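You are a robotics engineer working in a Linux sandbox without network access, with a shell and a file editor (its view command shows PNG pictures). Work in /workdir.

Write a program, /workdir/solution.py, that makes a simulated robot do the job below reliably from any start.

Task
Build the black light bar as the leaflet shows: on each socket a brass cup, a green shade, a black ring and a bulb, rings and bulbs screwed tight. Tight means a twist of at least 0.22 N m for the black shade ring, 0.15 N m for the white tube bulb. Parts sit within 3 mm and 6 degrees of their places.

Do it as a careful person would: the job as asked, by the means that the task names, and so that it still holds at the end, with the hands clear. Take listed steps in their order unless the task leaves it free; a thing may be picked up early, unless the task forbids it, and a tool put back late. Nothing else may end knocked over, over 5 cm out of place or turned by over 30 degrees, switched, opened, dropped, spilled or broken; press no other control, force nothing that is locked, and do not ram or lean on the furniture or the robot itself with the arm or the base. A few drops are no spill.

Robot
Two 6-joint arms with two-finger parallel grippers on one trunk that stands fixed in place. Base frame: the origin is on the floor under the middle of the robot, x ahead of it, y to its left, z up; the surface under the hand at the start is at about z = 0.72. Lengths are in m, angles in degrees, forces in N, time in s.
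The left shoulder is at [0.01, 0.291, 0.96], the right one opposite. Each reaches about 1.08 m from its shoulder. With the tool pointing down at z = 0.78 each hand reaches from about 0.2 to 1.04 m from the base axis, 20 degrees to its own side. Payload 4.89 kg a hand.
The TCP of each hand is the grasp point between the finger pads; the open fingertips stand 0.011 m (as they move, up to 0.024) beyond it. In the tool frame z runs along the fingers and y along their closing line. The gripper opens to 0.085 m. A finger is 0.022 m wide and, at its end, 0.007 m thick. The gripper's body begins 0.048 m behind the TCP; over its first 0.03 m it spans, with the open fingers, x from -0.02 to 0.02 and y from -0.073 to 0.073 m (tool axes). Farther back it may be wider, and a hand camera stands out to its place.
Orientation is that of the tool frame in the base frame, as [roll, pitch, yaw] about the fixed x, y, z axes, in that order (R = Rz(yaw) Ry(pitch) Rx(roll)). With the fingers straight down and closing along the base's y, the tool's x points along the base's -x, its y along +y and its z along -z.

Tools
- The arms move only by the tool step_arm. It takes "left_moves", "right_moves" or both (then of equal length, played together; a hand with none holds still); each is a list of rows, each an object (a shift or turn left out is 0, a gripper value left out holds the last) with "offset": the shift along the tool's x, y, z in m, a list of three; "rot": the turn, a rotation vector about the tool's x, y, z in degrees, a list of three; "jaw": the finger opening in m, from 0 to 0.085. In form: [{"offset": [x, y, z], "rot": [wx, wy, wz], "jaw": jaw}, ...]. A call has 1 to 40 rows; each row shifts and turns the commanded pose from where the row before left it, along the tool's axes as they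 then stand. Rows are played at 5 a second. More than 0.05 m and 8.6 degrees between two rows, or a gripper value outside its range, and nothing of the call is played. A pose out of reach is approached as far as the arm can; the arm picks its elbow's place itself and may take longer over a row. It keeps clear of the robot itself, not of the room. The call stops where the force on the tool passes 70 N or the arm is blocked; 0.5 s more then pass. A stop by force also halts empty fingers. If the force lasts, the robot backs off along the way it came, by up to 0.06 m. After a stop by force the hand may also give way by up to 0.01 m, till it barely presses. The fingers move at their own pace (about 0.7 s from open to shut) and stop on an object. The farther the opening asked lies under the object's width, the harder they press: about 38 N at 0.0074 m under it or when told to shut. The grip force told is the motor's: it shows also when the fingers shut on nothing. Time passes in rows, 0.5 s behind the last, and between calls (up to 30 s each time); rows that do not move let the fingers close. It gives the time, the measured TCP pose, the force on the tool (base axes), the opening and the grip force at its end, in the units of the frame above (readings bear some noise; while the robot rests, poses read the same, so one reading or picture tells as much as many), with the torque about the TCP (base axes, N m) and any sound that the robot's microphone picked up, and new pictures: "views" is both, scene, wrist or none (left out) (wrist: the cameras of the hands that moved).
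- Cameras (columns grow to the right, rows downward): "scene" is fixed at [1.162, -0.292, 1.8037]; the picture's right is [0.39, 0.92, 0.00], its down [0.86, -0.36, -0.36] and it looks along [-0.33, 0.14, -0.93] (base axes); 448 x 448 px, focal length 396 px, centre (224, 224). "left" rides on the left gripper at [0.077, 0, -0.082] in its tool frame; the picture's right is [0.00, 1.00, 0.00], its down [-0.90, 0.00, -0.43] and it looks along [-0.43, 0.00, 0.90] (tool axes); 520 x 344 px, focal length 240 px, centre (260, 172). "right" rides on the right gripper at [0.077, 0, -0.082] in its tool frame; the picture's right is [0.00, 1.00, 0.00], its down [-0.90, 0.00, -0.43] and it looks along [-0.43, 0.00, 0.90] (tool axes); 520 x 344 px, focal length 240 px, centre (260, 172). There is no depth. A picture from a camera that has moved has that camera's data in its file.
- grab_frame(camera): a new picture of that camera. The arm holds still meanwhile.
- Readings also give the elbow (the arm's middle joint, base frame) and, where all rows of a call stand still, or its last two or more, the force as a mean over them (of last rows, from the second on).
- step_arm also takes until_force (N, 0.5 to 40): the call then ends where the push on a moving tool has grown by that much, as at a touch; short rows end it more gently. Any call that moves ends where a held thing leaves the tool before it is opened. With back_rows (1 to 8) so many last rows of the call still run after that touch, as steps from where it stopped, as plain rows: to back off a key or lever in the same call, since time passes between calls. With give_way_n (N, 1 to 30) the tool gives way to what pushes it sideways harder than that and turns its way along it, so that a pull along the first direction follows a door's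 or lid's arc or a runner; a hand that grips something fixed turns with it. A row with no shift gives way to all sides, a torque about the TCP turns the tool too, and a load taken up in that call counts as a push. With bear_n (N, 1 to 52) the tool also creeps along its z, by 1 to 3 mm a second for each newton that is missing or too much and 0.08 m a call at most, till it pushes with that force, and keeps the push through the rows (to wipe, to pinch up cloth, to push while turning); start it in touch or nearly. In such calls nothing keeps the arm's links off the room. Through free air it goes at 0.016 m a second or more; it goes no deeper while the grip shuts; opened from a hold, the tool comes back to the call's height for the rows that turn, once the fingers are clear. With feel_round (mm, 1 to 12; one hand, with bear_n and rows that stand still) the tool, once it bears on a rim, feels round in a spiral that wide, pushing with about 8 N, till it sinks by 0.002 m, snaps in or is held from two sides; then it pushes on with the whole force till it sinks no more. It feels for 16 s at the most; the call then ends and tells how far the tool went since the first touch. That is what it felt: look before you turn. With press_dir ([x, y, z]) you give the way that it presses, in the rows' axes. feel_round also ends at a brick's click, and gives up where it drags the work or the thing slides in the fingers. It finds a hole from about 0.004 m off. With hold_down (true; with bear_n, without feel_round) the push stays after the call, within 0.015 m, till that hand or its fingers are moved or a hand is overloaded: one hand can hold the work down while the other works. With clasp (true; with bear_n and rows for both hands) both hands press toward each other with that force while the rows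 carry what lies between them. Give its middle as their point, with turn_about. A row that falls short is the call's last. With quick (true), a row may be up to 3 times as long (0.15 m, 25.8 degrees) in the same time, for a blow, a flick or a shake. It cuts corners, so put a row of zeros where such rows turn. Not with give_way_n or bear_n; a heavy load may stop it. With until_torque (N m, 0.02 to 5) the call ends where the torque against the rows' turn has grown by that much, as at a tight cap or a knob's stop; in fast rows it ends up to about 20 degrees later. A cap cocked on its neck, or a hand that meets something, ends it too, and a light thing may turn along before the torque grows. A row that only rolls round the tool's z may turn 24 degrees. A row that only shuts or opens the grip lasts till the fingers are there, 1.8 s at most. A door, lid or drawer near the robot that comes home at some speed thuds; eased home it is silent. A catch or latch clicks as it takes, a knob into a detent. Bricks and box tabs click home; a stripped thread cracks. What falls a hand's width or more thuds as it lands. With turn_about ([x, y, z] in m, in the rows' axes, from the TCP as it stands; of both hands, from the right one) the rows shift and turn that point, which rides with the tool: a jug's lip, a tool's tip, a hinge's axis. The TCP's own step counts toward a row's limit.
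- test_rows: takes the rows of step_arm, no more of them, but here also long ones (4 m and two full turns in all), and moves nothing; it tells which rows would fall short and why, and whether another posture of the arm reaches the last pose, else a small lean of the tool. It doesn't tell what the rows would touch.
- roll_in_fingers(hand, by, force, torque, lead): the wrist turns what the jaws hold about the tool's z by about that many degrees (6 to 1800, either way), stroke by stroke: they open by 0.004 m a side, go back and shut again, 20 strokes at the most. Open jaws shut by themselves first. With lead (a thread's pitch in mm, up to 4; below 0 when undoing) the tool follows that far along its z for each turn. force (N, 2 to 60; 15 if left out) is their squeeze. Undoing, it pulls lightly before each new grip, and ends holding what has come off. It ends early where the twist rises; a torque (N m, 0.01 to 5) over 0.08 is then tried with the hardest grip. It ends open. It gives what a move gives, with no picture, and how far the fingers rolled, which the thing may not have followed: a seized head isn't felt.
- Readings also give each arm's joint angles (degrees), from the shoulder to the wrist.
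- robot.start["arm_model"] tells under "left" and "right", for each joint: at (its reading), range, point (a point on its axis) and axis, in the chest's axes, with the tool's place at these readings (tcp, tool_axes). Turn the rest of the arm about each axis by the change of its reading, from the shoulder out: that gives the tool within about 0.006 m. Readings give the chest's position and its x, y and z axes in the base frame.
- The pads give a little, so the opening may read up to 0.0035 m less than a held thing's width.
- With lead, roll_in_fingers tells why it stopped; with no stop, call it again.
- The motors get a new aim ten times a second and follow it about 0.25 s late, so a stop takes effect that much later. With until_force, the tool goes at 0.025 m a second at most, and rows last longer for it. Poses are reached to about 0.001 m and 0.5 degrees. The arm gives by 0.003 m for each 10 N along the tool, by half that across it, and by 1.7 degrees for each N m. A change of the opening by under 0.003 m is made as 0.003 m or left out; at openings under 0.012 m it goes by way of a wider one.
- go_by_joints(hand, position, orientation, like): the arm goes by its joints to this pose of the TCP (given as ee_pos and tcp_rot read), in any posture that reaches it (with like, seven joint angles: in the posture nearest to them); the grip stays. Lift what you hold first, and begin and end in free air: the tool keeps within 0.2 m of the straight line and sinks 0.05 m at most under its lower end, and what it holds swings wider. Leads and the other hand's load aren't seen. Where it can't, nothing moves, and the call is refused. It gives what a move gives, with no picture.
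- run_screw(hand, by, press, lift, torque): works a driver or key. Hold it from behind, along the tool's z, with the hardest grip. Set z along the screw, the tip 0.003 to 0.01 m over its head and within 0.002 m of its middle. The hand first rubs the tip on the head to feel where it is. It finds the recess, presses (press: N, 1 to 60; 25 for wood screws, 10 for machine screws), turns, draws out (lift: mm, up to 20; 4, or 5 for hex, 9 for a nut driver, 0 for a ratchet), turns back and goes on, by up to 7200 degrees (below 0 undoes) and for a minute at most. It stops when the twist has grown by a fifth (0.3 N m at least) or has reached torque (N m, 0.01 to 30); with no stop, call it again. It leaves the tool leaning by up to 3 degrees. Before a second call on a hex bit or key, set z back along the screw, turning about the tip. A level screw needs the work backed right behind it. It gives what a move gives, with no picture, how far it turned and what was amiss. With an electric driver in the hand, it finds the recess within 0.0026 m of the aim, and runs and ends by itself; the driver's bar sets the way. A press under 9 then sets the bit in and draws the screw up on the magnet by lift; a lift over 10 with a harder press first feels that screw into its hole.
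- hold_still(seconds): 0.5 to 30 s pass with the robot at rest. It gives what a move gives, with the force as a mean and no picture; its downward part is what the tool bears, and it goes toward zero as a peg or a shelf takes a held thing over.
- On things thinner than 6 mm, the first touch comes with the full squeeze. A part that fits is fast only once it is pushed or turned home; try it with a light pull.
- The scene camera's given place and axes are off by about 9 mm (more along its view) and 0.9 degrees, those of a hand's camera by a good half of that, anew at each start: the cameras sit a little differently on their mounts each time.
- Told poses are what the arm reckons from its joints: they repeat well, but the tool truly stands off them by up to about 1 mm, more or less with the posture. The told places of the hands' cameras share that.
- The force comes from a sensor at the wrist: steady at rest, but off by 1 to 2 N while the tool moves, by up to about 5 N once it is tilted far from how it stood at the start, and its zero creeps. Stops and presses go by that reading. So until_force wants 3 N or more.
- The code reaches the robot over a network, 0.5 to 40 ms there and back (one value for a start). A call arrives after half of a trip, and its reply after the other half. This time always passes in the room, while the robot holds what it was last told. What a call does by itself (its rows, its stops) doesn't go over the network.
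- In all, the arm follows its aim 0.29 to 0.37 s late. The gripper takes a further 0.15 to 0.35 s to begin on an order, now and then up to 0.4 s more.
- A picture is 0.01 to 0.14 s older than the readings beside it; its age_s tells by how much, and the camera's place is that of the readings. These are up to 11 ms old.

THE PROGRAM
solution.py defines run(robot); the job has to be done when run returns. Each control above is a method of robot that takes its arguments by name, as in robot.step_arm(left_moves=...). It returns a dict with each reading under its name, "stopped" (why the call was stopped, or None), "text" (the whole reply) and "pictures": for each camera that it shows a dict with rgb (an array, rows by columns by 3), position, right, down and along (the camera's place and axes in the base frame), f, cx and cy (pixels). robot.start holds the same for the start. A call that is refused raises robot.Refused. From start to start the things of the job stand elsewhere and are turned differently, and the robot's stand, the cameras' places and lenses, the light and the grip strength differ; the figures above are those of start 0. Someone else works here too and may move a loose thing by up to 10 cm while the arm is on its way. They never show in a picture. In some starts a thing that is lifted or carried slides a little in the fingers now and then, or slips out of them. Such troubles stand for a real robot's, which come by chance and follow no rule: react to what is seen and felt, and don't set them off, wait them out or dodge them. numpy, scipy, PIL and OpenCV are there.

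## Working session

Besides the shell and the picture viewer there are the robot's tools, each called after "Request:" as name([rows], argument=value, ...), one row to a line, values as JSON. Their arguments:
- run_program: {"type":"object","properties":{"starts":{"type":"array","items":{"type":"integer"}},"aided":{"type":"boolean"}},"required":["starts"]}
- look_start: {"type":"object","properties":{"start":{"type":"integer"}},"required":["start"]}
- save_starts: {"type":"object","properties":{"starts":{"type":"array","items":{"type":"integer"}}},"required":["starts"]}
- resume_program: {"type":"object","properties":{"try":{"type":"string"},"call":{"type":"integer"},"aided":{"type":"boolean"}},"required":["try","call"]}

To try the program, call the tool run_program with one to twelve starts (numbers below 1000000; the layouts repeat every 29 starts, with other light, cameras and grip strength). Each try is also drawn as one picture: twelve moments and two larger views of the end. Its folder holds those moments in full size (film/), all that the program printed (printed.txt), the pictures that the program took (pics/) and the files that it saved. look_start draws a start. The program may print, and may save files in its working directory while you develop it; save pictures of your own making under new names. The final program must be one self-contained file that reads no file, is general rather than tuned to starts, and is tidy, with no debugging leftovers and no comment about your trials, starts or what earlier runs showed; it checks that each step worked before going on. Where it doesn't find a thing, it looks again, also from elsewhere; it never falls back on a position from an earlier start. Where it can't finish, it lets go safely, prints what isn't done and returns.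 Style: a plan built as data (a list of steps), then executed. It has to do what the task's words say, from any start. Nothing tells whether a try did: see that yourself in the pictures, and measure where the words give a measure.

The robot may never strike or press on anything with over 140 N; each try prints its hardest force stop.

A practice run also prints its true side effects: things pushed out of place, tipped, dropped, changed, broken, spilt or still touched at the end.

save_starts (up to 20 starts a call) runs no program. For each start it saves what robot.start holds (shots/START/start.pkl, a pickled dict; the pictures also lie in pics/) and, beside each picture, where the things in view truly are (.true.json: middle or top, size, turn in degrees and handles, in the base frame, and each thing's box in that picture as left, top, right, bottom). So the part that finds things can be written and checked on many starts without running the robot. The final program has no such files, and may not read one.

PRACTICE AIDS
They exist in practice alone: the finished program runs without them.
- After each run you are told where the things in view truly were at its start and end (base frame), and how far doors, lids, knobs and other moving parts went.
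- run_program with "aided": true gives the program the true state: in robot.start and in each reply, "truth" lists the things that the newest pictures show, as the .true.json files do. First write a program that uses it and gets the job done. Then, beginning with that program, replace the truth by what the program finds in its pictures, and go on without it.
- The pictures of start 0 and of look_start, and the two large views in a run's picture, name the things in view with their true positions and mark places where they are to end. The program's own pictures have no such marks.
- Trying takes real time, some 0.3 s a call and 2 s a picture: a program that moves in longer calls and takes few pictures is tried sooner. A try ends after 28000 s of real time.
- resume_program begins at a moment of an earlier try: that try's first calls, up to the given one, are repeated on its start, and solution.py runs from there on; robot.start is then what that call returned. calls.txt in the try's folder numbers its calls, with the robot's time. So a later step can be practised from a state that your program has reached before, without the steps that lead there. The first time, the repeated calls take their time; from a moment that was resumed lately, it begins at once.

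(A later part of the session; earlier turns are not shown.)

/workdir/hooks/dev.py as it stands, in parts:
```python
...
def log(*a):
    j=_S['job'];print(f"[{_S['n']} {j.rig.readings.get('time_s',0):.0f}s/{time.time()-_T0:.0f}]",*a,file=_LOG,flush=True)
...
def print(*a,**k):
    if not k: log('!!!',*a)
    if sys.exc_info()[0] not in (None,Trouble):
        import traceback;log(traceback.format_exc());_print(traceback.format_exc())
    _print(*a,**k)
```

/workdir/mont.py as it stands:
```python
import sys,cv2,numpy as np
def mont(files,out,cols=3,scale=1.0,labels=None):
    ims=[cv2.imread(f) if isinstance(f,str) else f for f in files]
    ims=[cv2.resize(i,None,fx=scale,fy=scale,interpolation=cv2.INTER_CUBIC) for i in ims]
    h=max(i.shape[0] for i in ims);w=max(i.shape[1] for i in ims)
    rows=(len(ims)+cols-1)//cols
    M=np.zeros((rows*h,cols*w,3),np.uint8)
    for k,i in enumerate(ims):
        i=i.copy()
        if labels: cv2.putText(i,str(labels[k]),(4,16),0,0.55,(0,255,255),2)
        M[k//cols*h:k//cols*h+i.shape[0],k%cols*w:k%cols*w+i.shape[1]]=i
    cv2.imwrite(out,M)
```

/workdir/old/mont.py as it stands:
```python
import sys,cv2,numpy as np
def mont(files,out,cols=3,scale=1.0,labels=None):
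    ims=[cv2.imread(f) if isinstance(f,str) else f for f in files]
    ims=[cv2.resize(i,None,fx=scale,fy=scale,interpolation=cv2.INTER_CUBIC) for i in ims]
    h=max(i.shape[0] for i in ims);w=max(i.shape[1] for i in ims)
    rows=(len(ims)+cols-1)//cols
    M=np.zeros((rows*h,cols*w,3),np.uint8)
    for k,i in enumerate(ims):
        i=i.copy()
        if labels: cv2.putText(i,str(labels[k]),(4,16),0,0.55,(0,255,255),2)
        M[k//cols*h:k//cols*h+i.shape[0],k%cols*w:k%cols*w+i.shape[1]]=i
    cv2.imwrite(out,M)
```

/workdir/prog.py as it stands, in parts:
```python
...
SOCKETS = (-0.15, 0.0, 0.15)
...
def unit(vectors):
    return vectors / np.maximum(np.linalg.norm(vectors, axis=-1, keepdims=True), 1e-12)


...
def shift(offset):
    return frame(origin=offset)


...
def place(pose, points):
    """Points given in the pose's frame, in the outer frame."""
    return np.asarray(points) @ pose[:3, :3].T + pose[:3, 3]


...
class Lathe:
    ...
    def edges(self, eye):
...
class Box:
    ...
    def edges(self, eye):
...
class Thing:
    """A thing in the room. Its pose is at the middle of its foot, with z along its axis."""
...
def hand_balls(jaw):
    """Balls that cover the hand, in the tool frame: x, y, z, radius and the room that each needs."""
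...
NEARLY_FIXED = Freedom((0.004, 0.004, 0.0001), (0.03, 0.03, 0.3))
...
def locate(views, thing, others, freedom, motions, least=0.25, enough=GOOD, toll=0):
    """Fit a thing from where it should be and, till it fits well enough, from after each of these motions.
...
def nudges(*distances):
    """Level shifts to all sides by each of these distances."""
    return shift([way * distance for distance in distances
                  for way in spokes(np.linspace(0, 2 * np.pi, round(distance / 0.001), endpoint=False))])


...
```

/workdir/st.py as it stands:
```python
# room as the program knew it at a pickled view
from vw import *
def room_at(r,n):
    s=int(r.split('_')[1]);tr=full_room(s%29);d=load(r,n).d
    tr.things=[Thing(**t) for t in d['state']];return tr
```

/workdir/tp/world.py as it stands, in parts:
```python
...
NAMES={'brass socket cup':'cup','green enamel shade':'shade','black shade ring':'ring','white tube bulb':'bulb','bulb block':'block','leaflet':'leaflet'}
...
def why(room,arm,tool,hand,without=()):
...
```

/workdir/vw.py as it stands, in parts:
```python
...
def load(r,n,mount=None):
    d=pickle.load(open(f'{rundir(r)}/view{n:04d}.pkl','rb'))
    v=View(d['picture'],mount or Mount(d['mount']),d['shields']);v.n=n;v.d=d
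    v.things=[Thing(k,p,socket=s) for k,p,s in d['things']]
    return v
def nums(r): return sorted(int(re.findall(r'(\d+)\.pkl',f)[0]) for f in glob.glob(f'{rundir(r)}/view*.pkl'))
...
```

```bash
cd /workdir; for d in runs/043_*; do echo $d; grep -h "LANDED\|PROPPED\|!!!\|STRUCK" $d/log.txt | grep -v "slipped out\|is built" | cut -c1-150 | uniq -f2; done
```

```text
runs/043_start360
[80 290s/407] LANDED cup {(0.617, 0.534, 0.733): 0, (0.563, 0.356, 0.733): 0, (0.387, 0.282, 0.733): 0}
[109 379s/487] LANDED cup {(0.617, 0.534, 0.733): 0, (0.567, 0.067, 0.747): 42, (0.387, 0.282, 0.733): 0}
[172 619s/733] PROPPED cup 0.79 (array([0.5666, 0.0675, 0.7477]), 42)
[217 779s/848] LANDED cup {(0.617, 0.534, 0.733): 0, (0.5, -0.041, 0.758): 0, (0.386, 0.278, 0.733): 0}
runs/043_start361
[144 454s/585] LANDED shade {(0.681, -0.377, 0.742): 0, (0.697, -0.247, 0.742): 0, (0.851, -0.06, 0.793): 0}
[189 576s/652] LANDED shade {(0.852, -0.209, 0.793): 0, (0.734, -0.279, 0.742): 0, (0.851, -0.06, 0.793): 0}
[259 848s/819] LANDED ring {(0.819, -0.571, 0.737): 21, (0.85, -0.06, 0.782): 0, (0.862, -0.581, 0.728): 0}
[309 1082s/1177] PROPPED ring 0.33 (array([0.7678, 0.1435, 0.762 ]), 58)
[335 1269s/1388] !!! Trouble with 'put on the third ring': no ring can be reached.
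[430 1615s/1602] !!! Not done: put on the third ring; screw the third ring tight; put on the first bulb; screw the first bulb tight; put on the second
runs/043_start362
[129 422s/556] LANDED shade {(0.684, -0.267, 0.742): 0, (0.657, -0.114, 0.742): 0, (0.649, 0.05, 0.742): 0}
[204 626s/673] LANDED ring {(0.548, -0.522, 0.728): 0, (0.774, -0.423, 0.728): 0, (0.897, -0.19, 0.728): 0}
[280 1006s/927] LANDED ring {(0.799, -0.11, 0.782): 0, (0.799, -0.26, 0.782): 0, (0.896, -0.189, 0.728): 0}
runs/043_start363
[124 409s/547] !!! Trouble with 'put on the second shade': the fingers found 0 mm where the shade should be.
[192 595s/660] LANDED shade {(0.851, -0.11, 0.793): 0, (0.851, 0.04, 0.793): 0, (0.725, 0.029, 0.742): 0}
[287 1024s/940] LANDED ring {(0.849, -0.11, 0.782): 0, (0.848, -0.26, 0.782): 0, (0.932, -0.187, 0.728): 0}
[296 1096s/1092] !!! Trouble with 'put on the third ring': no ring can be reached.
[356 1283s/1190] !!! Not done: put on the third ring; screw the third ring tight; put on the first bulb; screw the first bulb tight; put on the second
runs/043_start364
[142 457s/597] LANDED shade {(0.64, -0.263, 0.742): 0, (0.657, -0.094, 0.742): 0, (0.8, 0.039, 0.793): 0}
[202 633s/711] LANDED ring {(0.861, -0.382, 0.728): 0, (0.763, -0.528, 0.728): 0, (0.652, -0.375, 0.728): 0}
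[344 1382s/1232] LANDED bulb {(0.713, 0.043, 0.741): 87, (0.91, -0.063, 0.742): 93, (0.799, 0.041, 0.824): 0}
runs/043_start365
[63 232s/537] !!! Trouble with 'put on the first cup': the fingers found 40 mm where the cup should be.
[116 389s/613] LANDED cup {(0.976, -0.204, 0.733): 0, (0.966, -0.439, 0.733): 0, (0.859, -0.473, 0.733): 0}
[163 528s/696] LANDED cup {(0.976, -0.204, 0.733): 0, (0.85, -0.261, 0.758): 0, (0.934, -0.338, 0.733): 0}
[193 622s/765] LANDED cup {(0.976, -0.204, 0.733): 0, (0.85, -0.261, 0.758): 0, (0.974, -0.277, 0.733): 0}
runs/043_start366
[85 300s/500] LANDED cup {(0.714, -0.428, 0.733): 0, (0.911, -0.594, 0.733): 0, (0.824, -0.423, 0.733): 0}
[174 565s/673] LANDED shade {(0.849, -0.31, 0.793): 0, (0.695, -0.165, 0.742): 0, (0.734, -0.034, 0.742): 0}
[202 653s/711] LANDED shade {(0.849, -0.31, 0.793): 0, (0.695, -0.165, 0.742): 0, (0.731, -0.023, 0.742): 0}
[282 1072s/1013] !!! Trouble with 'put on the third ring': no free way for the right arm.
runs/043_start367
[97 333s/462] LANDED cup {(0.683, 0.441, 0.733): 0, (0.5, 0.11, 0.758): 0, (0.384, 0.195, 0.733): 0}
[173 542s/609] LANDED shade {(0.576, 0.323, 0.757): 24, (0.661, 0.104, 0.742): 0, (0.499, -0.04, 0.793): 0}
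[228 722s/728] PROPPED shade 0.74 (array([0.5757, 0.3234, 0.756 ]), 24)
[318 1069s/922] LANDED ring {(0.494, 0.349, 0.728): 180, (0.499, -0.04, 0.782): 0, (0.844, 0.505, 0.728): 0}
runs/043_start368
[112 380s/501] LANDED cup {(0.9, -0.259, 0.758): 0, (0.899, -0.109, 0.758): 0, (0.998, -0.386, 0.733): 0}
[141 477s/573] LANDED cup {(0.9, -0.259, 0.758): 0, (0.899, -0.109, 0.758): 0, (0.986, -0.143, 0.733): 0}
[169 568s/620] LANDED cup {(0.9, -0.259, 0.758): 0, (0.899, -0.109, 0.758): 0, (1.003, -0.185, 0.733): 0}
runs/043_start369
[208 760s/767] LANDED ring {(0.799, 0.04, 0.782): 0, (0.602, -0.51, 0.728): 0, (0.853, -0.409, 0.728): 0}
[338 1406s/1211] !!! Trouble with 'put on the second bulb': the bulb holds fast on its socket.
[399 1688s/1379] LANDED bulb {(0.796, -0.258, 0.824): 0, (0.797, -0.108, 0.824): 0, (0.921, 0.035, 0.742): 90}
[431 1799s/1443] LANDED bulb {(0.796, -0.258, 0.824): 0, (0.797, -0.108, 0.824): 0, (0.937, 0.096, 0.742): 93}
runs/043_start370
[82 303s/511] LANDED cup {(0.791, -0.476, 0.733): 0, (1.007, -0.388, 0.733): 0, (0.979, -0.494, 0.733): 0}
[125 440s/615] LANDED cup {(0.9, -0.21, 0.758): 0, (1.007, -0.388, 0.733): 0, (0.968, -0.469, 0.733): 0}
[154 533s/679] LANDED cup {(0.9, -0.21, 0.758): 0, (1.007, -0.388, 0.733): 0, (0.97, -0.464, 0.733): 0}
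runs/043_start371
[81 284s/516] LANDED cup {(0.709, -0.379, 0.733): 0, (0.594, -0.528, 0.733): 0, (0.8, -0.416, 0.733): 0}
[110 370s/565] LANDED cup {(0.735, -0.36, 0.733): 0, (0.594, -0.528, 0.733): 0, (0.8, -0.416, 0.733): 0}
[263 912s/903] LANDED ring {(0.8, 0.04, 0.782): 0, (0.895, -0.171, 0.728): 0, (0.888, -0.558, 0.728): 0}
```

```bash
cd /workdir && sed -n '/LANDED ring/,/no ring can be reached/p' runs/043_start361/log.txt | cut -c1-200 | head -60; echo; sed -n '/put on the third ring$/,/TIGHT/p' runs/043_start366/log.txt | cut -c1-200; echo;  sed -n '/put on the second bulb$/,/TIGHT/p' runs/043_start369/log.txt | cut -c1-220
```

```text
[259 848s/819] LANDED ring {(0.819, -0.571, 0.737): 21, (0.85, -0.06, 0.782): 0, (0.862, -0.581, 0.728): 0}
[259 848s/819]     bar 0.70 [ 0.8521 -0.2088  0.757 ] -89.70
[261 885s/912]     seating ring 1 0.29 0.0672 [   3.8 -149.1   13.2] tilt 2/0
[263 893s/917]     seating ring 1 0.31 0.0703 [   2.1 -154.8   15.6] tilt 24/0
[265 904s/921]     seating ring 2 0.35 0.0644 [ 36.2 212.3  55.3] tilt 4/21
[267 913s/927]     seating ring 2 0.36 0.0627 [ 36.  211.8  53.6] tilt 7/21
[309 1082s/1177] PROPPED ring 0.33 (array([0.7678, 0.1435, 0.762 ]), 58)
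[309 1082s/1249]     refit 8 ring False 0.00 [ 0.8113 -0.561   0.747 ] [-7.7 10.  10. ] tilt 90/21
[312 1123s/1261]     refit 1 ring True 0.75 [ 0.8632 -0.5806  0.728 ] [1.2 0.4 0. ] tilt 0/0
[312 1123s/1262]     refit 1 ring True 0.40 [ 0.8114 -0.5594  0.747 ] [-7.6 11.6 10. ] tilt 90/21
[312 1123s/1263]    stock bar(0.852,-0.209)0.70 leaflet(0.479,-0.237)0.89 block(0.780,0.092)0.86 bulb(0.525,0.105)0.86 bulb(0.794,0.182)0.84 bulb(0.924,0.196)0.69 ring(0.863,-0.581)0.69 ring(0.811,-0.
[312 1123s/1263]    table [-0.5   0.18] [-0.8   0.48] [(0.81, 0.1), (0.98, 0.3), (-1.23, 2.0)] phantoms []
[312 1123s/1273]   move ring [ 0.8632 -0.5806  0.728 ] right cost 1.3 pitch 14 open 0.070 socket 2
[315 1138s/1278]     refit 1 ring True 0.74 [ 0.863 -0.581  0.728] [ 1. -0.  0.] tilt 0/0
[315 1138s/1278]     refit 1 ring True 0.44 [ 0.8194 -0.5656  0.747 ] [ 0.4  5.4 10. ] tilt 90/21
[318 1147s/1282]     grip 0.0532
[321 1156s/1288]     hold ring 0.91 slide [ 0.0484 -0.4558 -0.1513] 0.5deg err [ 2.2  0.1 -0.1] tilt 1/0
[321 1156s/1288]     bar 0.81 [ 0.8513 -0.2099  0.757 ] -89.85
[324 1162s/1292]     step_arm {'until_force': 6} stopped in row 8 (right hand): TOUCH [0.85, -0.3594, 0.8084] [179.7, 13.6, 174.1] F [-1.4, -0.1, 0.3] jaw 0.0532 {}
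[324 1162s/1292]     insert True [ 0.0341 -0.0034  0.0036] [-1.4 -0.1  0.3]
[327 1167s/1295]     seating ring 2 0.89 0.0625 [ 2.1 -0.1 -0.5] tilt 1/0
[327 1167s/1295] screw the second ring tight
[330 1174s/1298]     bar 0.63 [ 0.8514 -0.209   0.757 ] -89.81
[333 1254s/1363]     roll_in_fingers {'hand': 'right', 'by': 1188.0000000000005, 'force': 18, 'torque': 0.42, 'lead': 3.0} the twist at the wrist rose to the torque asked for [0.8488, -0.3601, 0.8024]
[334 1266s/1375]     roll_in_fingers {'hand': 'right', 'by': 300, 'force': 18, 'torque': 0.42, 'lead': 3.0} the twist at the wrist rose to the torque asked for [0.8468, -0.3599, 0.8024] [-179.7, -1.2,
[335 1269s/1376]     TIGHT ring 2 1055.0
[335 1269s/1376] put on the third ring
[335 1269s/1388] !!! Trouble with 'put on the third ring': no ring can be reached.

[281 1060s/991] put on the third ring
[281 1060s/1007]   move ring [ 0.5385 -0.5103  0.728 ] right cost 4.2 pitch 21 open 0.070 socket 0
[282 1072s/1013] !!! Trouble with 'put on the third ring': no free way for the right arm.
[304 1134s/1037]     bar 0.82 [ 0.8494 -0.1606  0.7558] -90.19
[304 1134s/1042]    stock bar(0.849,-0.161)0.82 leaflet(0.486,-0.243)0.95 block(0.779,0.141)0.94 bulb(0.596,0.136)0.88 bulb(0.542,0.131)0.85 bulb(0.829,0.290)0.78 ring(0.539,-0.510)0.66
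[304 1134s/1042]    table [-0.5   0.18] [-0.8   0.48] [(0.85, 0.1), (1.02, 0.3), (-1.18, 2.0)] phantoms []
[304 1134s/1067]   move ring [ 0.5387 -0.5103  0.728 ] right cost 4.7 pitch 21 open 0.070 socket 0
[307 1160s/1077]     refit 1 ring True 0.66 [ 0.5367 -0.5105  0.728 ] [-0.3  0.5  0. ] tilt 0/0
[310 1169s/1081]     grip 0.0547
[311 1173s/1084] !!! Trouble with 'put on the third ring': no free way for the right arm.
[314 1181s/1089]     hold ring 0.91 slide [0.5586 0.5317 0.4164] 0.8deg err [0.4 0.1 0.1] tilt 1/0
[319 1206s/1103]     step_arm {'until_force': 5} stopped in row 8 (right hand): TOUCH [0.6218, -0.5466, 0.7473] [179.3, -21.6, -125.5] F [-0.2, 0.9, 2.6] jaw 0.0547 {}
[340 1263s/1123]     bar 0.85 [ 0.8493 -0.1607  0.7558] -90.15
[340 1263s/1126]    stock bar(0.849,-0.161)0.85 leaflet(0.486,-0.243)0.95 block(0.779,0.140)0.91 bulb(0.595,0.136)0.85 bulb(0.542,0.131)0.80 bulb(0.828,0.290)0.74 ring(0.620,-0.550)0.78
[340 1263s/1126]    table [-0.5   0.18] [-0.8   0.48] [(0.85, 0.1), (1.02, 0.3), (-1.18, 2.0)] phantoms []
[340 1263s/1126]   move ring [ 0.6197 -0.5497  0.728 ] right cost 1.7 pitch 14 open 0.070 socket 0
[342 1274s/1130]     refit 1 ring True 0.84 [ 0.6203 -0.549   0.728 ] [0.3 0.  0. ] tilt 0/0
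[345 1283s/1133]     grip 0.0547
[350 1300s/1142]     hold ring 0.94 slide [-1.058   0.0549  0.3107] 0.5deg err [-0.2 -0.1 -1.2] tilt 1/0
[350 1300s/1142]     bar 0.87 [ 0.8491 -0.161   0.7557] -90.13
[353 1306s/1145]     step_arm {'until_force': 6} stopped in row 8 (right hand): TOUCH [0.8446, -0.0126, 0.8086] [-180.0, 13.5, -161.8] F [-0.7, 1.1, 1.0] jaw 0.0547 {}
[353 1306s/1145]     insert True [-0.3316 -0.0936  0.5723] [-0.7  1.1  1. ]
[356 1312s/1148]     seating ring 0 0.87 0.0610 [ 1.1  0.5 -2. ] tilt 1/0
[356 1312s/1148] screw the third ring tight
[358 1317s/1151]     bar 0.83 [ 0.8487 -0.1611  0.7557] -90.12
[361 1398s/1208]     roll_in_fingers {'hand': 'right', 'by': 1188.0000000000005, 'force': 18, 'torque': 0.42, 'lead': 3.0} the twist at the wrist rose to the torque asked for [0.8483, -0.0111, 0.8032]
[362 1410s/1220]     roll_in_fingers {'hand': 'right', 'by': 300, 'force': 18, 'torque': 0.42, 'lead': 3.0} the twist at the wrist rose to the torque asked for [0.8474, -0.0118, 0.8035] [-179.5, 0.4, 
[363 1413s/1221]     TIGHT ring 0 1053.0

[301 1291s/1155] put on the second bulb
[301 1291s/1157]   move bulb [0.8958 0.1837 0.742 ] left cost 2.2 pitch 31 open 0.053 socket 0
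[305 1309s/1163]     refit 1 bulb True 0.80 [0.8965 0.1824 0.742 ] [-0.5  0.4  0. ] tilt 93/93
[305 1309s/1163]     refit 1 block True 0.85 [0.7299 0.1899 0.732 ] [-0.1 -0.1 -0. ] tilt 0/0
[308 1316s/1166]     grip 0.044
[313 1336s/1177]     hold bulb 0.66 slide [ 0.2468 -1.0216  0.535 ] 0.5deg err [-0.4 -0.1 -0.8] tilt 0/1
[313 1336s/1177]     bar 0.95 [ 0.7947 -0.1068  0.7568] 90.10
[316 1342s/1181]     step_arm {'until_force': 6} stopped in row 8 (left hand): TOUCH [0.789, -0.2518, 0.8441] [179.8, 64.6, 143.7] F [2.9, -1.9, -1.7] jaw 0.044 {}
[316 1342s/1181]     insert True [ 1.171  -1.4198 -0.1335] [ 2.9 -1.9 -1.7]
[319 1348s/1185]     seating bulb 0 0.51 0.0724 [-2.4  0.7  9.8] tilt 3/0
[323 1361s/1189]     seating bulb 0 0.58 0.0715 [0.4 2.1 8.9] tilt 3/0
[323 1361s/1190]   move bulb [ 0.7974 -0.2559  0.8429] right cost 0.0 pitch 38 open 0.060 socket 2
[328 1381s/1198]     bar 0.46 [ 0.7975 -0.1087  0.7568] 89.93
[331 1389s/1201]     grip 0.0452
[332 1390s/1202]     step_arm {'until_force': 6} stopped in row 3 (right hand): TOUCH [0.7923, -0.2594, 0.8733] [177.0, 37.8, -169.7] F [-3.7, 3.8, 2.8] jaw 0.0452 {}
[332 1390s/1202]     draw_off False
[335 1396s/1206]     seating bulb 0 0.68 0.0639 [ 0.1 -0.5  1.4] tilt 2/0
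[338 1406s/1211]     seating bulb 0 0.78 0.0635 [ 0.9 -0.1  1. ] tilt 0/0
[338 1406s/1211] !!! Trouble with 'put on the second bulb': the bulb holds fast on its socket.
[360 1466s/1235]     bar 0.47 [ 0.797  -0.108   0.7568] 89.95
[360 1466s/1238]    stock bar(0.797,-0.108)0.47 leaflet(0.429,-0.107)0.85 block(0.729,0.190)0.81 bulb(0.909,0.046)0.80
[360 1466s/1238]    table [-0.18  0.5 ] [-0.48  0.8 ] [(-1.13, 2.0), (0.91, 0.1), (1.08, 0.3)] phantoms []
[360 1466s/1238] screw the second bulb tight
[363 1477s/1246]     bar 0.65 [ 0.7986 -0.1084  0.7568] 89.79
[366 1570s/1317]     roll_in_fingers {'hand': 'right', 'by': 1100.0000000000002, 'force': 18, 'torque': 0.32, 'lead': 3.6} the twist at the wrist rose to the torque asked for [0.7966, -0.2575, 0.8497] [-180.0, 0.0, 176.1
[367 1584s/1328]     roll_in_fingers {'hand': 'right', 'by': 300, 'force': 18, 'torque': 0.32, 'lead': 3.6} the twist at the wrist rose to the torque asked for [0.7965, -0.2574, 0.85] [179.9, -0.1, 168.6] F [-1.1, -0.4, 
[368 1587s/1329]     TIGHT bulb 0 1047.0
```

```bash
cd /workdir && grep -h "  bar 0" runs/0{38,39,41,42,43}_*/log.txt | awk '{print $4}' | sort -n | head -30 | tr '\n' ' '; grep -h "  bar 0" runs/0{38,39,41,42,43}_*/log.txt | wc -l; grep -c "no free way" runs/0{38,39,40,41,42,43}_*/log.txt | grep -v ":0"
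cat > trt.py <<'E'
from st import *
r='43_366';print([n for n in nums(r) if 270<n<316])
v=load(r,307);room=room_at(r,314);d=load(r,314).d;arm=room.arms[1]
side,pose,op,held,hold=d['hands'][1];t=room.things[held]
balls=hand_balls(op);c,ra=Thing('ring',np.linalg.inv(hold)).balls();balls=np.r_[balls,np.c_[c,ra,0*ra]]
d0=load(r,307).d;p0=d0['hands'][1][1]
for name,p in (('hover',p0),('backoff',pose)):
    print(name,p[:3,3],why(room,arm,p,balls,(t,)))
home=unit((arm.base-p0[:3,3])*(1,1,0))
for up in (0.025,.05,.08,.12,.18,.26):
    for back in (0,.04,.1): print(up,back,why(room,arm,shift(up*Z+back*home)@p0,balls,(t,)))
E
OMP_NUM_THREADS=1 python3 trt.py
```

```text
0.38 0.38 0.39 0.41 0.41 0.41 0.42 0.42 0.43 0.43 0.44 0.44 0.45 0.45 0.46 0.47 0.48 0.48 0.49 0.49 0.50 0.51 0.51 0.51 0.51 0.51 0.52 0.52 0.52 0.52 1183
runs/043_start366/log.txt:2
[274, 276, 288, 290, 292, 294, 297, 299, 301, 303, 307, 314]
hover [ 0.5355 -0.5116  0.8309] [-37.  13. 135. 156.  71. 114.] leaflet:23:7.4 bound0:-7:18.8 own:-1:81.3
backoff [ 0.5327 -0.5128  0.9154] [-38.   1. 130. 138.  70. 110.] leaflet:23:8.6 bound0:-7:16.5 own:-1:81.5
0.025 0 [-37.   9. 134. 151.  71. 114.] leaflet:23:2.8 bound0:-7:18.8 own:-1:81.3
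0.025 0.04 [-40.   4. 140. 151.  70. 111.] leaflet:25:9.9 bound0:-7:34.8 own:-1:81.5
0.025 0.1 [-45.  -6. 148. 148.  70. 106.] leaflet:32:-17.0 bound0:-7:63.0 own:-1:81.7
0.05 0 [-37.   5. 133. 146.  71. 114.] leaflet:23:2.4 bound0:-7:18.8 own:-1:81.3
0.05 0.04 [-40.  -0. 138. 145.  70. 111.] leaflet:25:1.6 bound0:-7:34.8 own:-1:81.5
0.05 0.1 [-45. -11. 146. 141.  70. 106.] leaflet:32:-12.9 bound0:-7:63.0 own:-1:81.7
0.08 0 [-37.   2. 130. 140.  71. 114.] leaflet:23:7.3 bound0:-7:18.8 own:-1:81.3
0.08 0.04 [-40.  -5. 136. 139.  70. 111.] leaflet:23:-6.3 bound0:-7:34.8 own:-1:81.5
0.08 0.1 [-45. -15. 143. 133.  70. 106.] leaflet:32:9.4 bound0:-7:63.0 own:-1:81.7
0.12 0 [-37.  -3. 127. 133.  71. 114.] bound0:-7:18.8 leaflet:23:21.6 own:-1:81.3
0.12 0.04 [-40.  -9. 132. 131.  70. 111.] leaflet:22:-3.9 bound0:-7:34.8 own:-1:81.5
0.12 0.1 [-45. -20. 139. 124.  70. 106.] leaflet:36:25.1 bound0:-7:63.0 own:-1:81.7
0.18 0 [-37.  -8. 121. 122.  71. 114.] bound0:-7:18.8 leaflet:21:53.0 own:-1:81.3
0.18 0.04 [-40. -14. 126. 119.  70. 111.] leaflet:13:23.2 bound0:-7:34.8 own:-1:81.5
0.18 0.1 [-45. -25. 132. 113.  70. 106.] leaflet:36:9.6 bound0:-7:63.0 own:-1:81.7
0.26 0 [-37. -11. 112. 109.  71. 114.] bound0:-7:18.8 own:-1:81.3 leaflet:13:103.1
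0.26 0.04 [-40. -17. 116. 106.  70. 111.] bound0:-7:34.8 own:-1:81.5 leaflet:39:85.5
0.26 0.1 [-45. -27. 122. 100.  70. 106.] bound0:-7:63.0 leaflet:36:79.5 own:-1:81.7
```

```bash
cd /workdir && cat mc.py tplan.py | head -150; for f in runs/0{38,39,41,42,43}_*/log.txt; do grep -B1 -H "  bar 0\.\(3\|4[0-6]\)" $f | cut -c6-130 | sed 's/.log.txt//' ; done | grep -v '^--' | head -40
```

```text
from world import *
import sys
rng=np.random.default_rng(int(sys.argv[1]))
def full(room,b,gs):
    out=(-1,None)
    for arm in room.arms:
        for g in gs:
            tools=b.pose@SPINS@g.pose
            tools=tools[(tools[:,2,2]<-.5)&(np.abs(tools[:,2,1])<.62)]
            if not len(tools): continue
            tr=table_tracks(tools);q=arm.joints(tr);inr=arm.in_range(q).all(-1)
            if not inr.any(): continue
            q=q[inr];c,r,own=arm.balls(q,hand_balls(g.opening))
            sp=room.space(c,r,(b,));tb=c[...,2]-TABLE-r;sp=np.where((np.abs(sp-tb)<1e-9)&(tb>0)&(r<.02),.03,sp)
            cl=np.minimum(sp.min(-1),own);k=cl.min(1).argmax();st=cl[k].argmin()
            if cl[k].min()>out[0]: out=(cl[k].min(),(arm,tr[inr][k,st],g))
            if out[0]>.008: return out
    return out
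def fam(kind,pitches,tips,depth,side=0,width=None,op=.008):
    gs=[];width=width or PARTS[kind].width
    for p in pitches:
        lean=np.radians(abs(p))
        for s in {side,-side}:
            gs.append(Grasp(grip_pose(width,p,tips+depth*np.cos(lean)+.011*np.sin(lean),depth,s),width,width+op,0))
    return gs
P=[s*p for p in range(21,50,3) for s in (1,-1)]
def scene():
    room=full_room(10);by=rng.choice([-.11,-.11,-.16,-.21])
    bar=Thing('bar',shift((.9,by,TABLE))@turn(Z,90))
    leaf=Thing('leaflet',shift((.9+rng.uniform(-.385,-.335),by+rng.uniform(-.11,.06),TABLE))@turn(Z,rng.uniform(82,98)))
    room.things=[bar,leaf,Thing('block',shift((.83,by+.3,TABLE))@turn(Z,90))];room.bounds=[Box((.5,2,2),bar.pose@shift((-.53-.5,0,0)))]
    return room,by
if __name__=='__main__':
  for it in range(int(sys.argv[2])):
    room,by=scene();kind=('ring','cup','bulb')[it%3]
    if kind=='bulb': pose=shift((.9+rng.uniform(.098,.122),by+rng.uniform(0,.24),0))@turn(Z,rng.uniform(0,360))@lying('bulb')
    else: pose=shift((.9+rng.uniform(.098,.127),by+rng.uniform(-.25,0),TABLE))
    b=Thing(kind,pose)
    if overlaps(b,room.things): continue
    room.things.append(b);res=[]
    for stage in (0,1):
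        if stage: room.things+=[Thing('cup',room.seat(s,.025),socket=s) for s in range(3)]
        o=full(room,b,grasps(kind,pose));r=[o[0]]
        if kind!='bulb' and o[0]<.008:
            t=.007 if kind=='ring' else .014
            r+=[full(room,b,fam(kind,P,t,.004))[0],full(room,b,fam(kind,P,t,.004,.0215,.0115,.01))[0]]
        res.append(np.round(np.array(r)*1000,1))
    if res[1][0]<3: print(kind,by,b.middle[:2].round(3),'leaf',room.things[1].middle[:2].round(2),*res,why(room,o[1][0],o[1][1],hand_balls(o[1][2].opening),(b,)) if o[1] else '',flush=True)
from world import *
import sys,time,random
for i in map(int,sys.argv[1:]):
    room=full_room(i);P=Planner(room);t0=time.time();out=[]
    def do(m):
        a=m.arm;h1=a.joints(table_tracks(m.pick[None])[0,-1]);room.route(a,a.PARKED,h1,hand_balls(m.grasp.opening))
        m.thing.pose=m.drop@np.linalg.inv(m.grasp.pose);m.thing.socket=m.socket
        out.append(f"{m.thing.kind[0]}{a.side[0].upper()}{m.cost:.1f}/{angle(m.pick[:3,2],-Z):.0f}"+('*' if m.socket is None else f'>{m.socket}'))
    def scr(t):
        a,tool=P.over_socket(t,room.arms);out[-1]+=f"[{a.side[0]}{angle(tool[:3,2],-Z):.0f}]";t.pose=room.seat(t.socket,PARTS[t.kind].home)
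    try:
      for kind in ('cup','shade','ring'):
        for n in range(6 if kind=='shade' else 0):
            m=P.early_move()
            if not m: break
            out.append('EARLY');do(m)
        for n in range(9):
            if not room.loose(kind): break
            m=P.next_move(kind);do(m)
            if m.socket is not None:
                m.thing.seated=True
                if kind=='ring': scr(m.thing)
    except Trouble as e: out.append('!!! '+str(e))
    print(i,f'{time.time()-t0:.0f}s',' '.join(out),flush=True)
    bulbs=room.all('bulb');p0=[b.pose for b in bulbs]
    for perm in permutations(range(3)):
        out=[];t0=time.time()
        for b,p in zip(bulbs,p0): b.pose,b.socket,b.seated,b.refused=p,None,False,set()
        try:
          for n in range(14):
            if not room.loose('bulb'): break
            m=P.next_move('bulb');do(m);t=m.thing
            while t.socket is not None:
                if perm[bulbs.index(t)]==t.socket: t.seated=True;scr(t);break
                t.refused.add(t.socket);g=P.best_socket(m.arm,t,m.grasp.pose,room.open_to(t))
                if not g: t.pose=room.seat(t.socket,.0525);out[-1]+='!';break
                t.socket=g[0];t.pose=room.seat(t.socket,.0625);out[-1]+=f'>{g[0]}'
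          else: out.append('!!! loop')
        except Trouble as e: out.append('!!! '+str(e))
        print('   ',perm,f'{time.time()-t0:.0f}s',' '.join(out),flush=True)
038_start62-[268 1176s/1112] screw the second bulb tight
038_start62:[273 1196s/1119]     bar 0.45 [ 0.8509 -0.156   0.7568] 89.98
038_start70-[352 1560s/1419] screw the third bulb tight
038_start70:[357 1575s/1426]     bar 0.43 [0.5005 0.1092 0.7564] -89.62
038_start71-[283 1198s/1221] screw the second bulb tight
038_start71:[286 1209s/1225]     bar 0.41 [ 0.8488 -0.2149  0.7567] 90.48
038_start83-[361 1544s/1346]   move bulb [ 0.8468 -0.3093  0.8432] right cost 0.0 pitch 33 open 0.060 socket 2
038_start83:[365 1551s/1350]     bar 0.41 [ 0.8466 -0.1586  0.7566] -90.12

038_start83-[372 1566s/1357] !!! Trouble with 'put on the third bulb': the bulb holds fast on its socket.
038_start83:[394 1622s/1379]     bar 0.41 [ 0.8486 -0.1594  0.7566] -90.12
039_start290-[281 1219s/1045] screw the second bulb tight
039_start290:[287 1238s/1053]     bar 0.42 [ 0.8998 -0.1086  0.7568] -90.00
039_start310-[332 1490s/1350] screw the third bulb tight
039_start310:[339 1514s/1356]     bar 0.39 [ 0.8968 -0.111   0.7566] 89.12
039_start312-[280 1171s/1116] screw the second bulb tight
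039_start312:[286 1192s/1124]     bar 0.44 [ 0.8956 -0.2124  0.7567] -89.14
041_start328-[391 1654s/1453] LANDED bulb {(0.847, -0.26, 0.824): 0, (0.796, 0.329, 0.741): 87, (0.847, 0.04, 0.824):
041_start328:[391 1654s/1460]     bar 0.42 [ 0.8456 -0.1104  0.7572] -89.99

041_start328-[422 1745s/1507] LANDED bulb {(0.847, -0.26, 0.824): 0, (0.684, 0.263, 0.742): 90, (0.847, 0.04, 0.824):
041_start328:[422 1745s/1513]     bar 0.44 [ 0.8453 -0.1105  0.7572] -90.15
042_start1022-[344 1560s/1304] screw the third bulb tight
042_start1022:[349 1571s/1308]     bar 0.38 [ 0.8978 -0.1154  0.7572] 89.59
043_start364-[423 1743s/1480] screw the third bulb tight
043_start364:[429 1763s/1489]     bar 0.43 [ 0.7988 -0.1101  0.7569] -90.02
043_start368-[387 1653s/1355] screw the third bulb tight
043_start368:[394 1677s/1366]     bar 0.38 [ 0.8994 -0.1116  0.756 ] -90.98
043_start369-[323 1361s/1190]   move bulb [ 0.7974 -0.2559  0.8429] right cost 0.0 pitch 38 open 0.060 socket 2
043_start369:[328 1381s/1198]     bar 0.46 [ 0.7975 -0.1087  0.7568] 89.93

043_start369-[447 1853s/1481] screw the third bulb tight
043_start369:[452 1864s/1487]     bar 0.45 [ 0.7969 -0.1136  0.7568] 89.61
```

```bash
cd /workdir && cat > tbar.py <<'E'
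from vw import *
import os
rows=[]
for d in sorted(glob.glob('runs/0'+sys.argv[1]+'_*')):
    r=d.split('/')[1].replace('start','').lstrip('0');L=open(d+'/log.txt').read().splitlines()
    for i,l in enumerate(L):
        if 'screw the' in l and 'tight' in l and '!!!' not in l and i+1<len(L) and '  bar 0' in L[i+1]:
            n=int(L[i+1][1:].split()[0]);v=load(r,n);th=[Thing(**t) for t in v.d['state']]
            kind='bulb' if 'bulb' in l else 'ring';t=[x for x in th if x.kind==kind and x.seated and not x.tight][0]
            tr=[np.array(x['centre']) for x in v.d['truth'] if NAMES.get(x['name'])==kind]
            if not tr: continue
            c=min(tr,key=lambda c:np.linalg.norm(c-t.middle))
            if np.linalg.norm(c-t.middle)>.02: continue
            bar=[x for x in th if x.kind=='bar'][0];oth=[x for x in th if x is not bar]
            err=lambda p:np.linalg.norm((place(p,(SOCKETS[t.socket],0,0))-c)[:2])*1000
            a,p=locate([v],bar,oth,NEARLY_FIXED,nudges(.005),.05)
            a2,p2=locate([v],bar,oth,NEARLY_FIXED,nudges(.005),.05,toll=20)
            rows.append((kind=='bulb',a,err(bar.pose),err(p),a2,err(p2),len(v.edges(bar,th).points)))
pickle.dump(rows,open(f'tp/bar{sys.argv[1]}.pkl','wb'))
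E
(for r in 38 41; do OMP_NUM_THREADS=1 python3 tbar.py $r; done & for r in 39 43; do OMP_NUM_THREADS=1 python3 tbar.py $r; done; wait)
python3 - <<'E'
import pickle,numpy as np
np.set_printoptions(precision=2,suppress=True,linewidth=200)
R=np.array(sum([pickle.load(open(f'/workdir/tp/bar{r}.pkl','rb')) for r in (38,39,41,43)],[]))
for b in (0,1):
    for lo,hi in ((0,.5),(.5,.6),(.6,.7),(.7,1)):
        S=R[(R[:,0]==b)&(R[:,1]>=lo)&(R[:,1]<hi)]
        if len(S): print(b,lo,len(S),'prior',S[:,2].mean().round(1),S[:,2].max().round(1),'fit',S[:,3].mean().round(1),S[:,3].max().round(1),'toll',S[:,5].mean().round(1),S[:,5].max().round(1),'pts',S[:,6].mean().round())
print(R[R[:,3]>2.5])
E
```

```text
0 0.5 10 prior 0.9 2.2 fit 0.9 1.8 toll 0.9 1.8 pts 137.0
0 0.6 38 prior 1.0 2.4 fit 1.1 2.7 toll 1.1 2.7 pts 129.0
0 0.7 72 prior 0.9 2.6 fit 0.8 2.9 toll 0.8 2.9 pts 121.0
1 0 11 prior 1.5 4.0 fit 2.6 5.6 toll 2.2 5.6 pts 51.0
1 0.5 17 prior 1.7 3.6 fit 2.9 5.9 toll 2.0 5.1 pts 57.0
1 0.6 27 prior 1.1 3.5 fit 1.8 6.4 toll 1.7 4.4 pts 56.0
1 0.7 58 prior 1.1 2.3 fit 1.3 5.5 toll 1.3 5.5 pts 72.0
[[  1.     0.45   0.96   4.45   0.34   4.45  29.  ]
 [  1.     0.74   2.19   5.48   0.59   5.48  72.  ]
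 [  1.     0.48   0.62   3.46   0.42   3.46  51.  ]
 [  1.     0.55   0.76   5.68   0.45   1.51  49.  ]
 [  1.     0.43   1.68   2.59   0.36   2.86  29.  ]
 [  1.     0.41   1.75   4.96   0.33   0.59  63.  ]
 [  1.     0.72   1.25   4.76   0.61   4.76  37.  ]
 [  1.     0.71   1.53   3.01   0.68   3.01  27.  ]
 [  1.     0.68   0.35   6.43   0.63   4.37  71.  ]
 [  1.     0.57   0.51   3.28   0.52   3.28  40.  ]
 [  1.     0.62   0.81   2.66   0.58   2.66  28.  ]
 [  1.     0.51   2.45   4.98   0.41   4.98  73.  ]
 [  0.     0.62   2.43   2.68   0.61   2.68 113.  ]
 [  0.     0.72   2.63   2.91   0.72   2.91 122.  ]
 [  0.     0.81   2.59   2.72   0.8    2.72  78.  ]
 [  1.     0.83   1.52   3.07   0.78   3.07 101.  ]
 [  1.     0.51   3.6    3.92   0.47   2.41  37.  ]
 [  1.     0.59   3.43   5.06   0.47   5.06  70.  ]
 [  1.     0.58   2.57   5.75   0.49   1.3   73.  ]
 [  1.     0.63   0.87   4.     0.54   4.    70.  ]
 [  1.     0.7    0.38   3.05   0.64   3.05  72.  ]
 [  1.     0.58   1.46   5.87   0.47   1.92  74.  ]
 [  1.     0.45   4.04   5.59   0.3    5.59  73.  ]
 [  1.     0.6    0.76   3.43   0.53   3.43  73.  ]]
```

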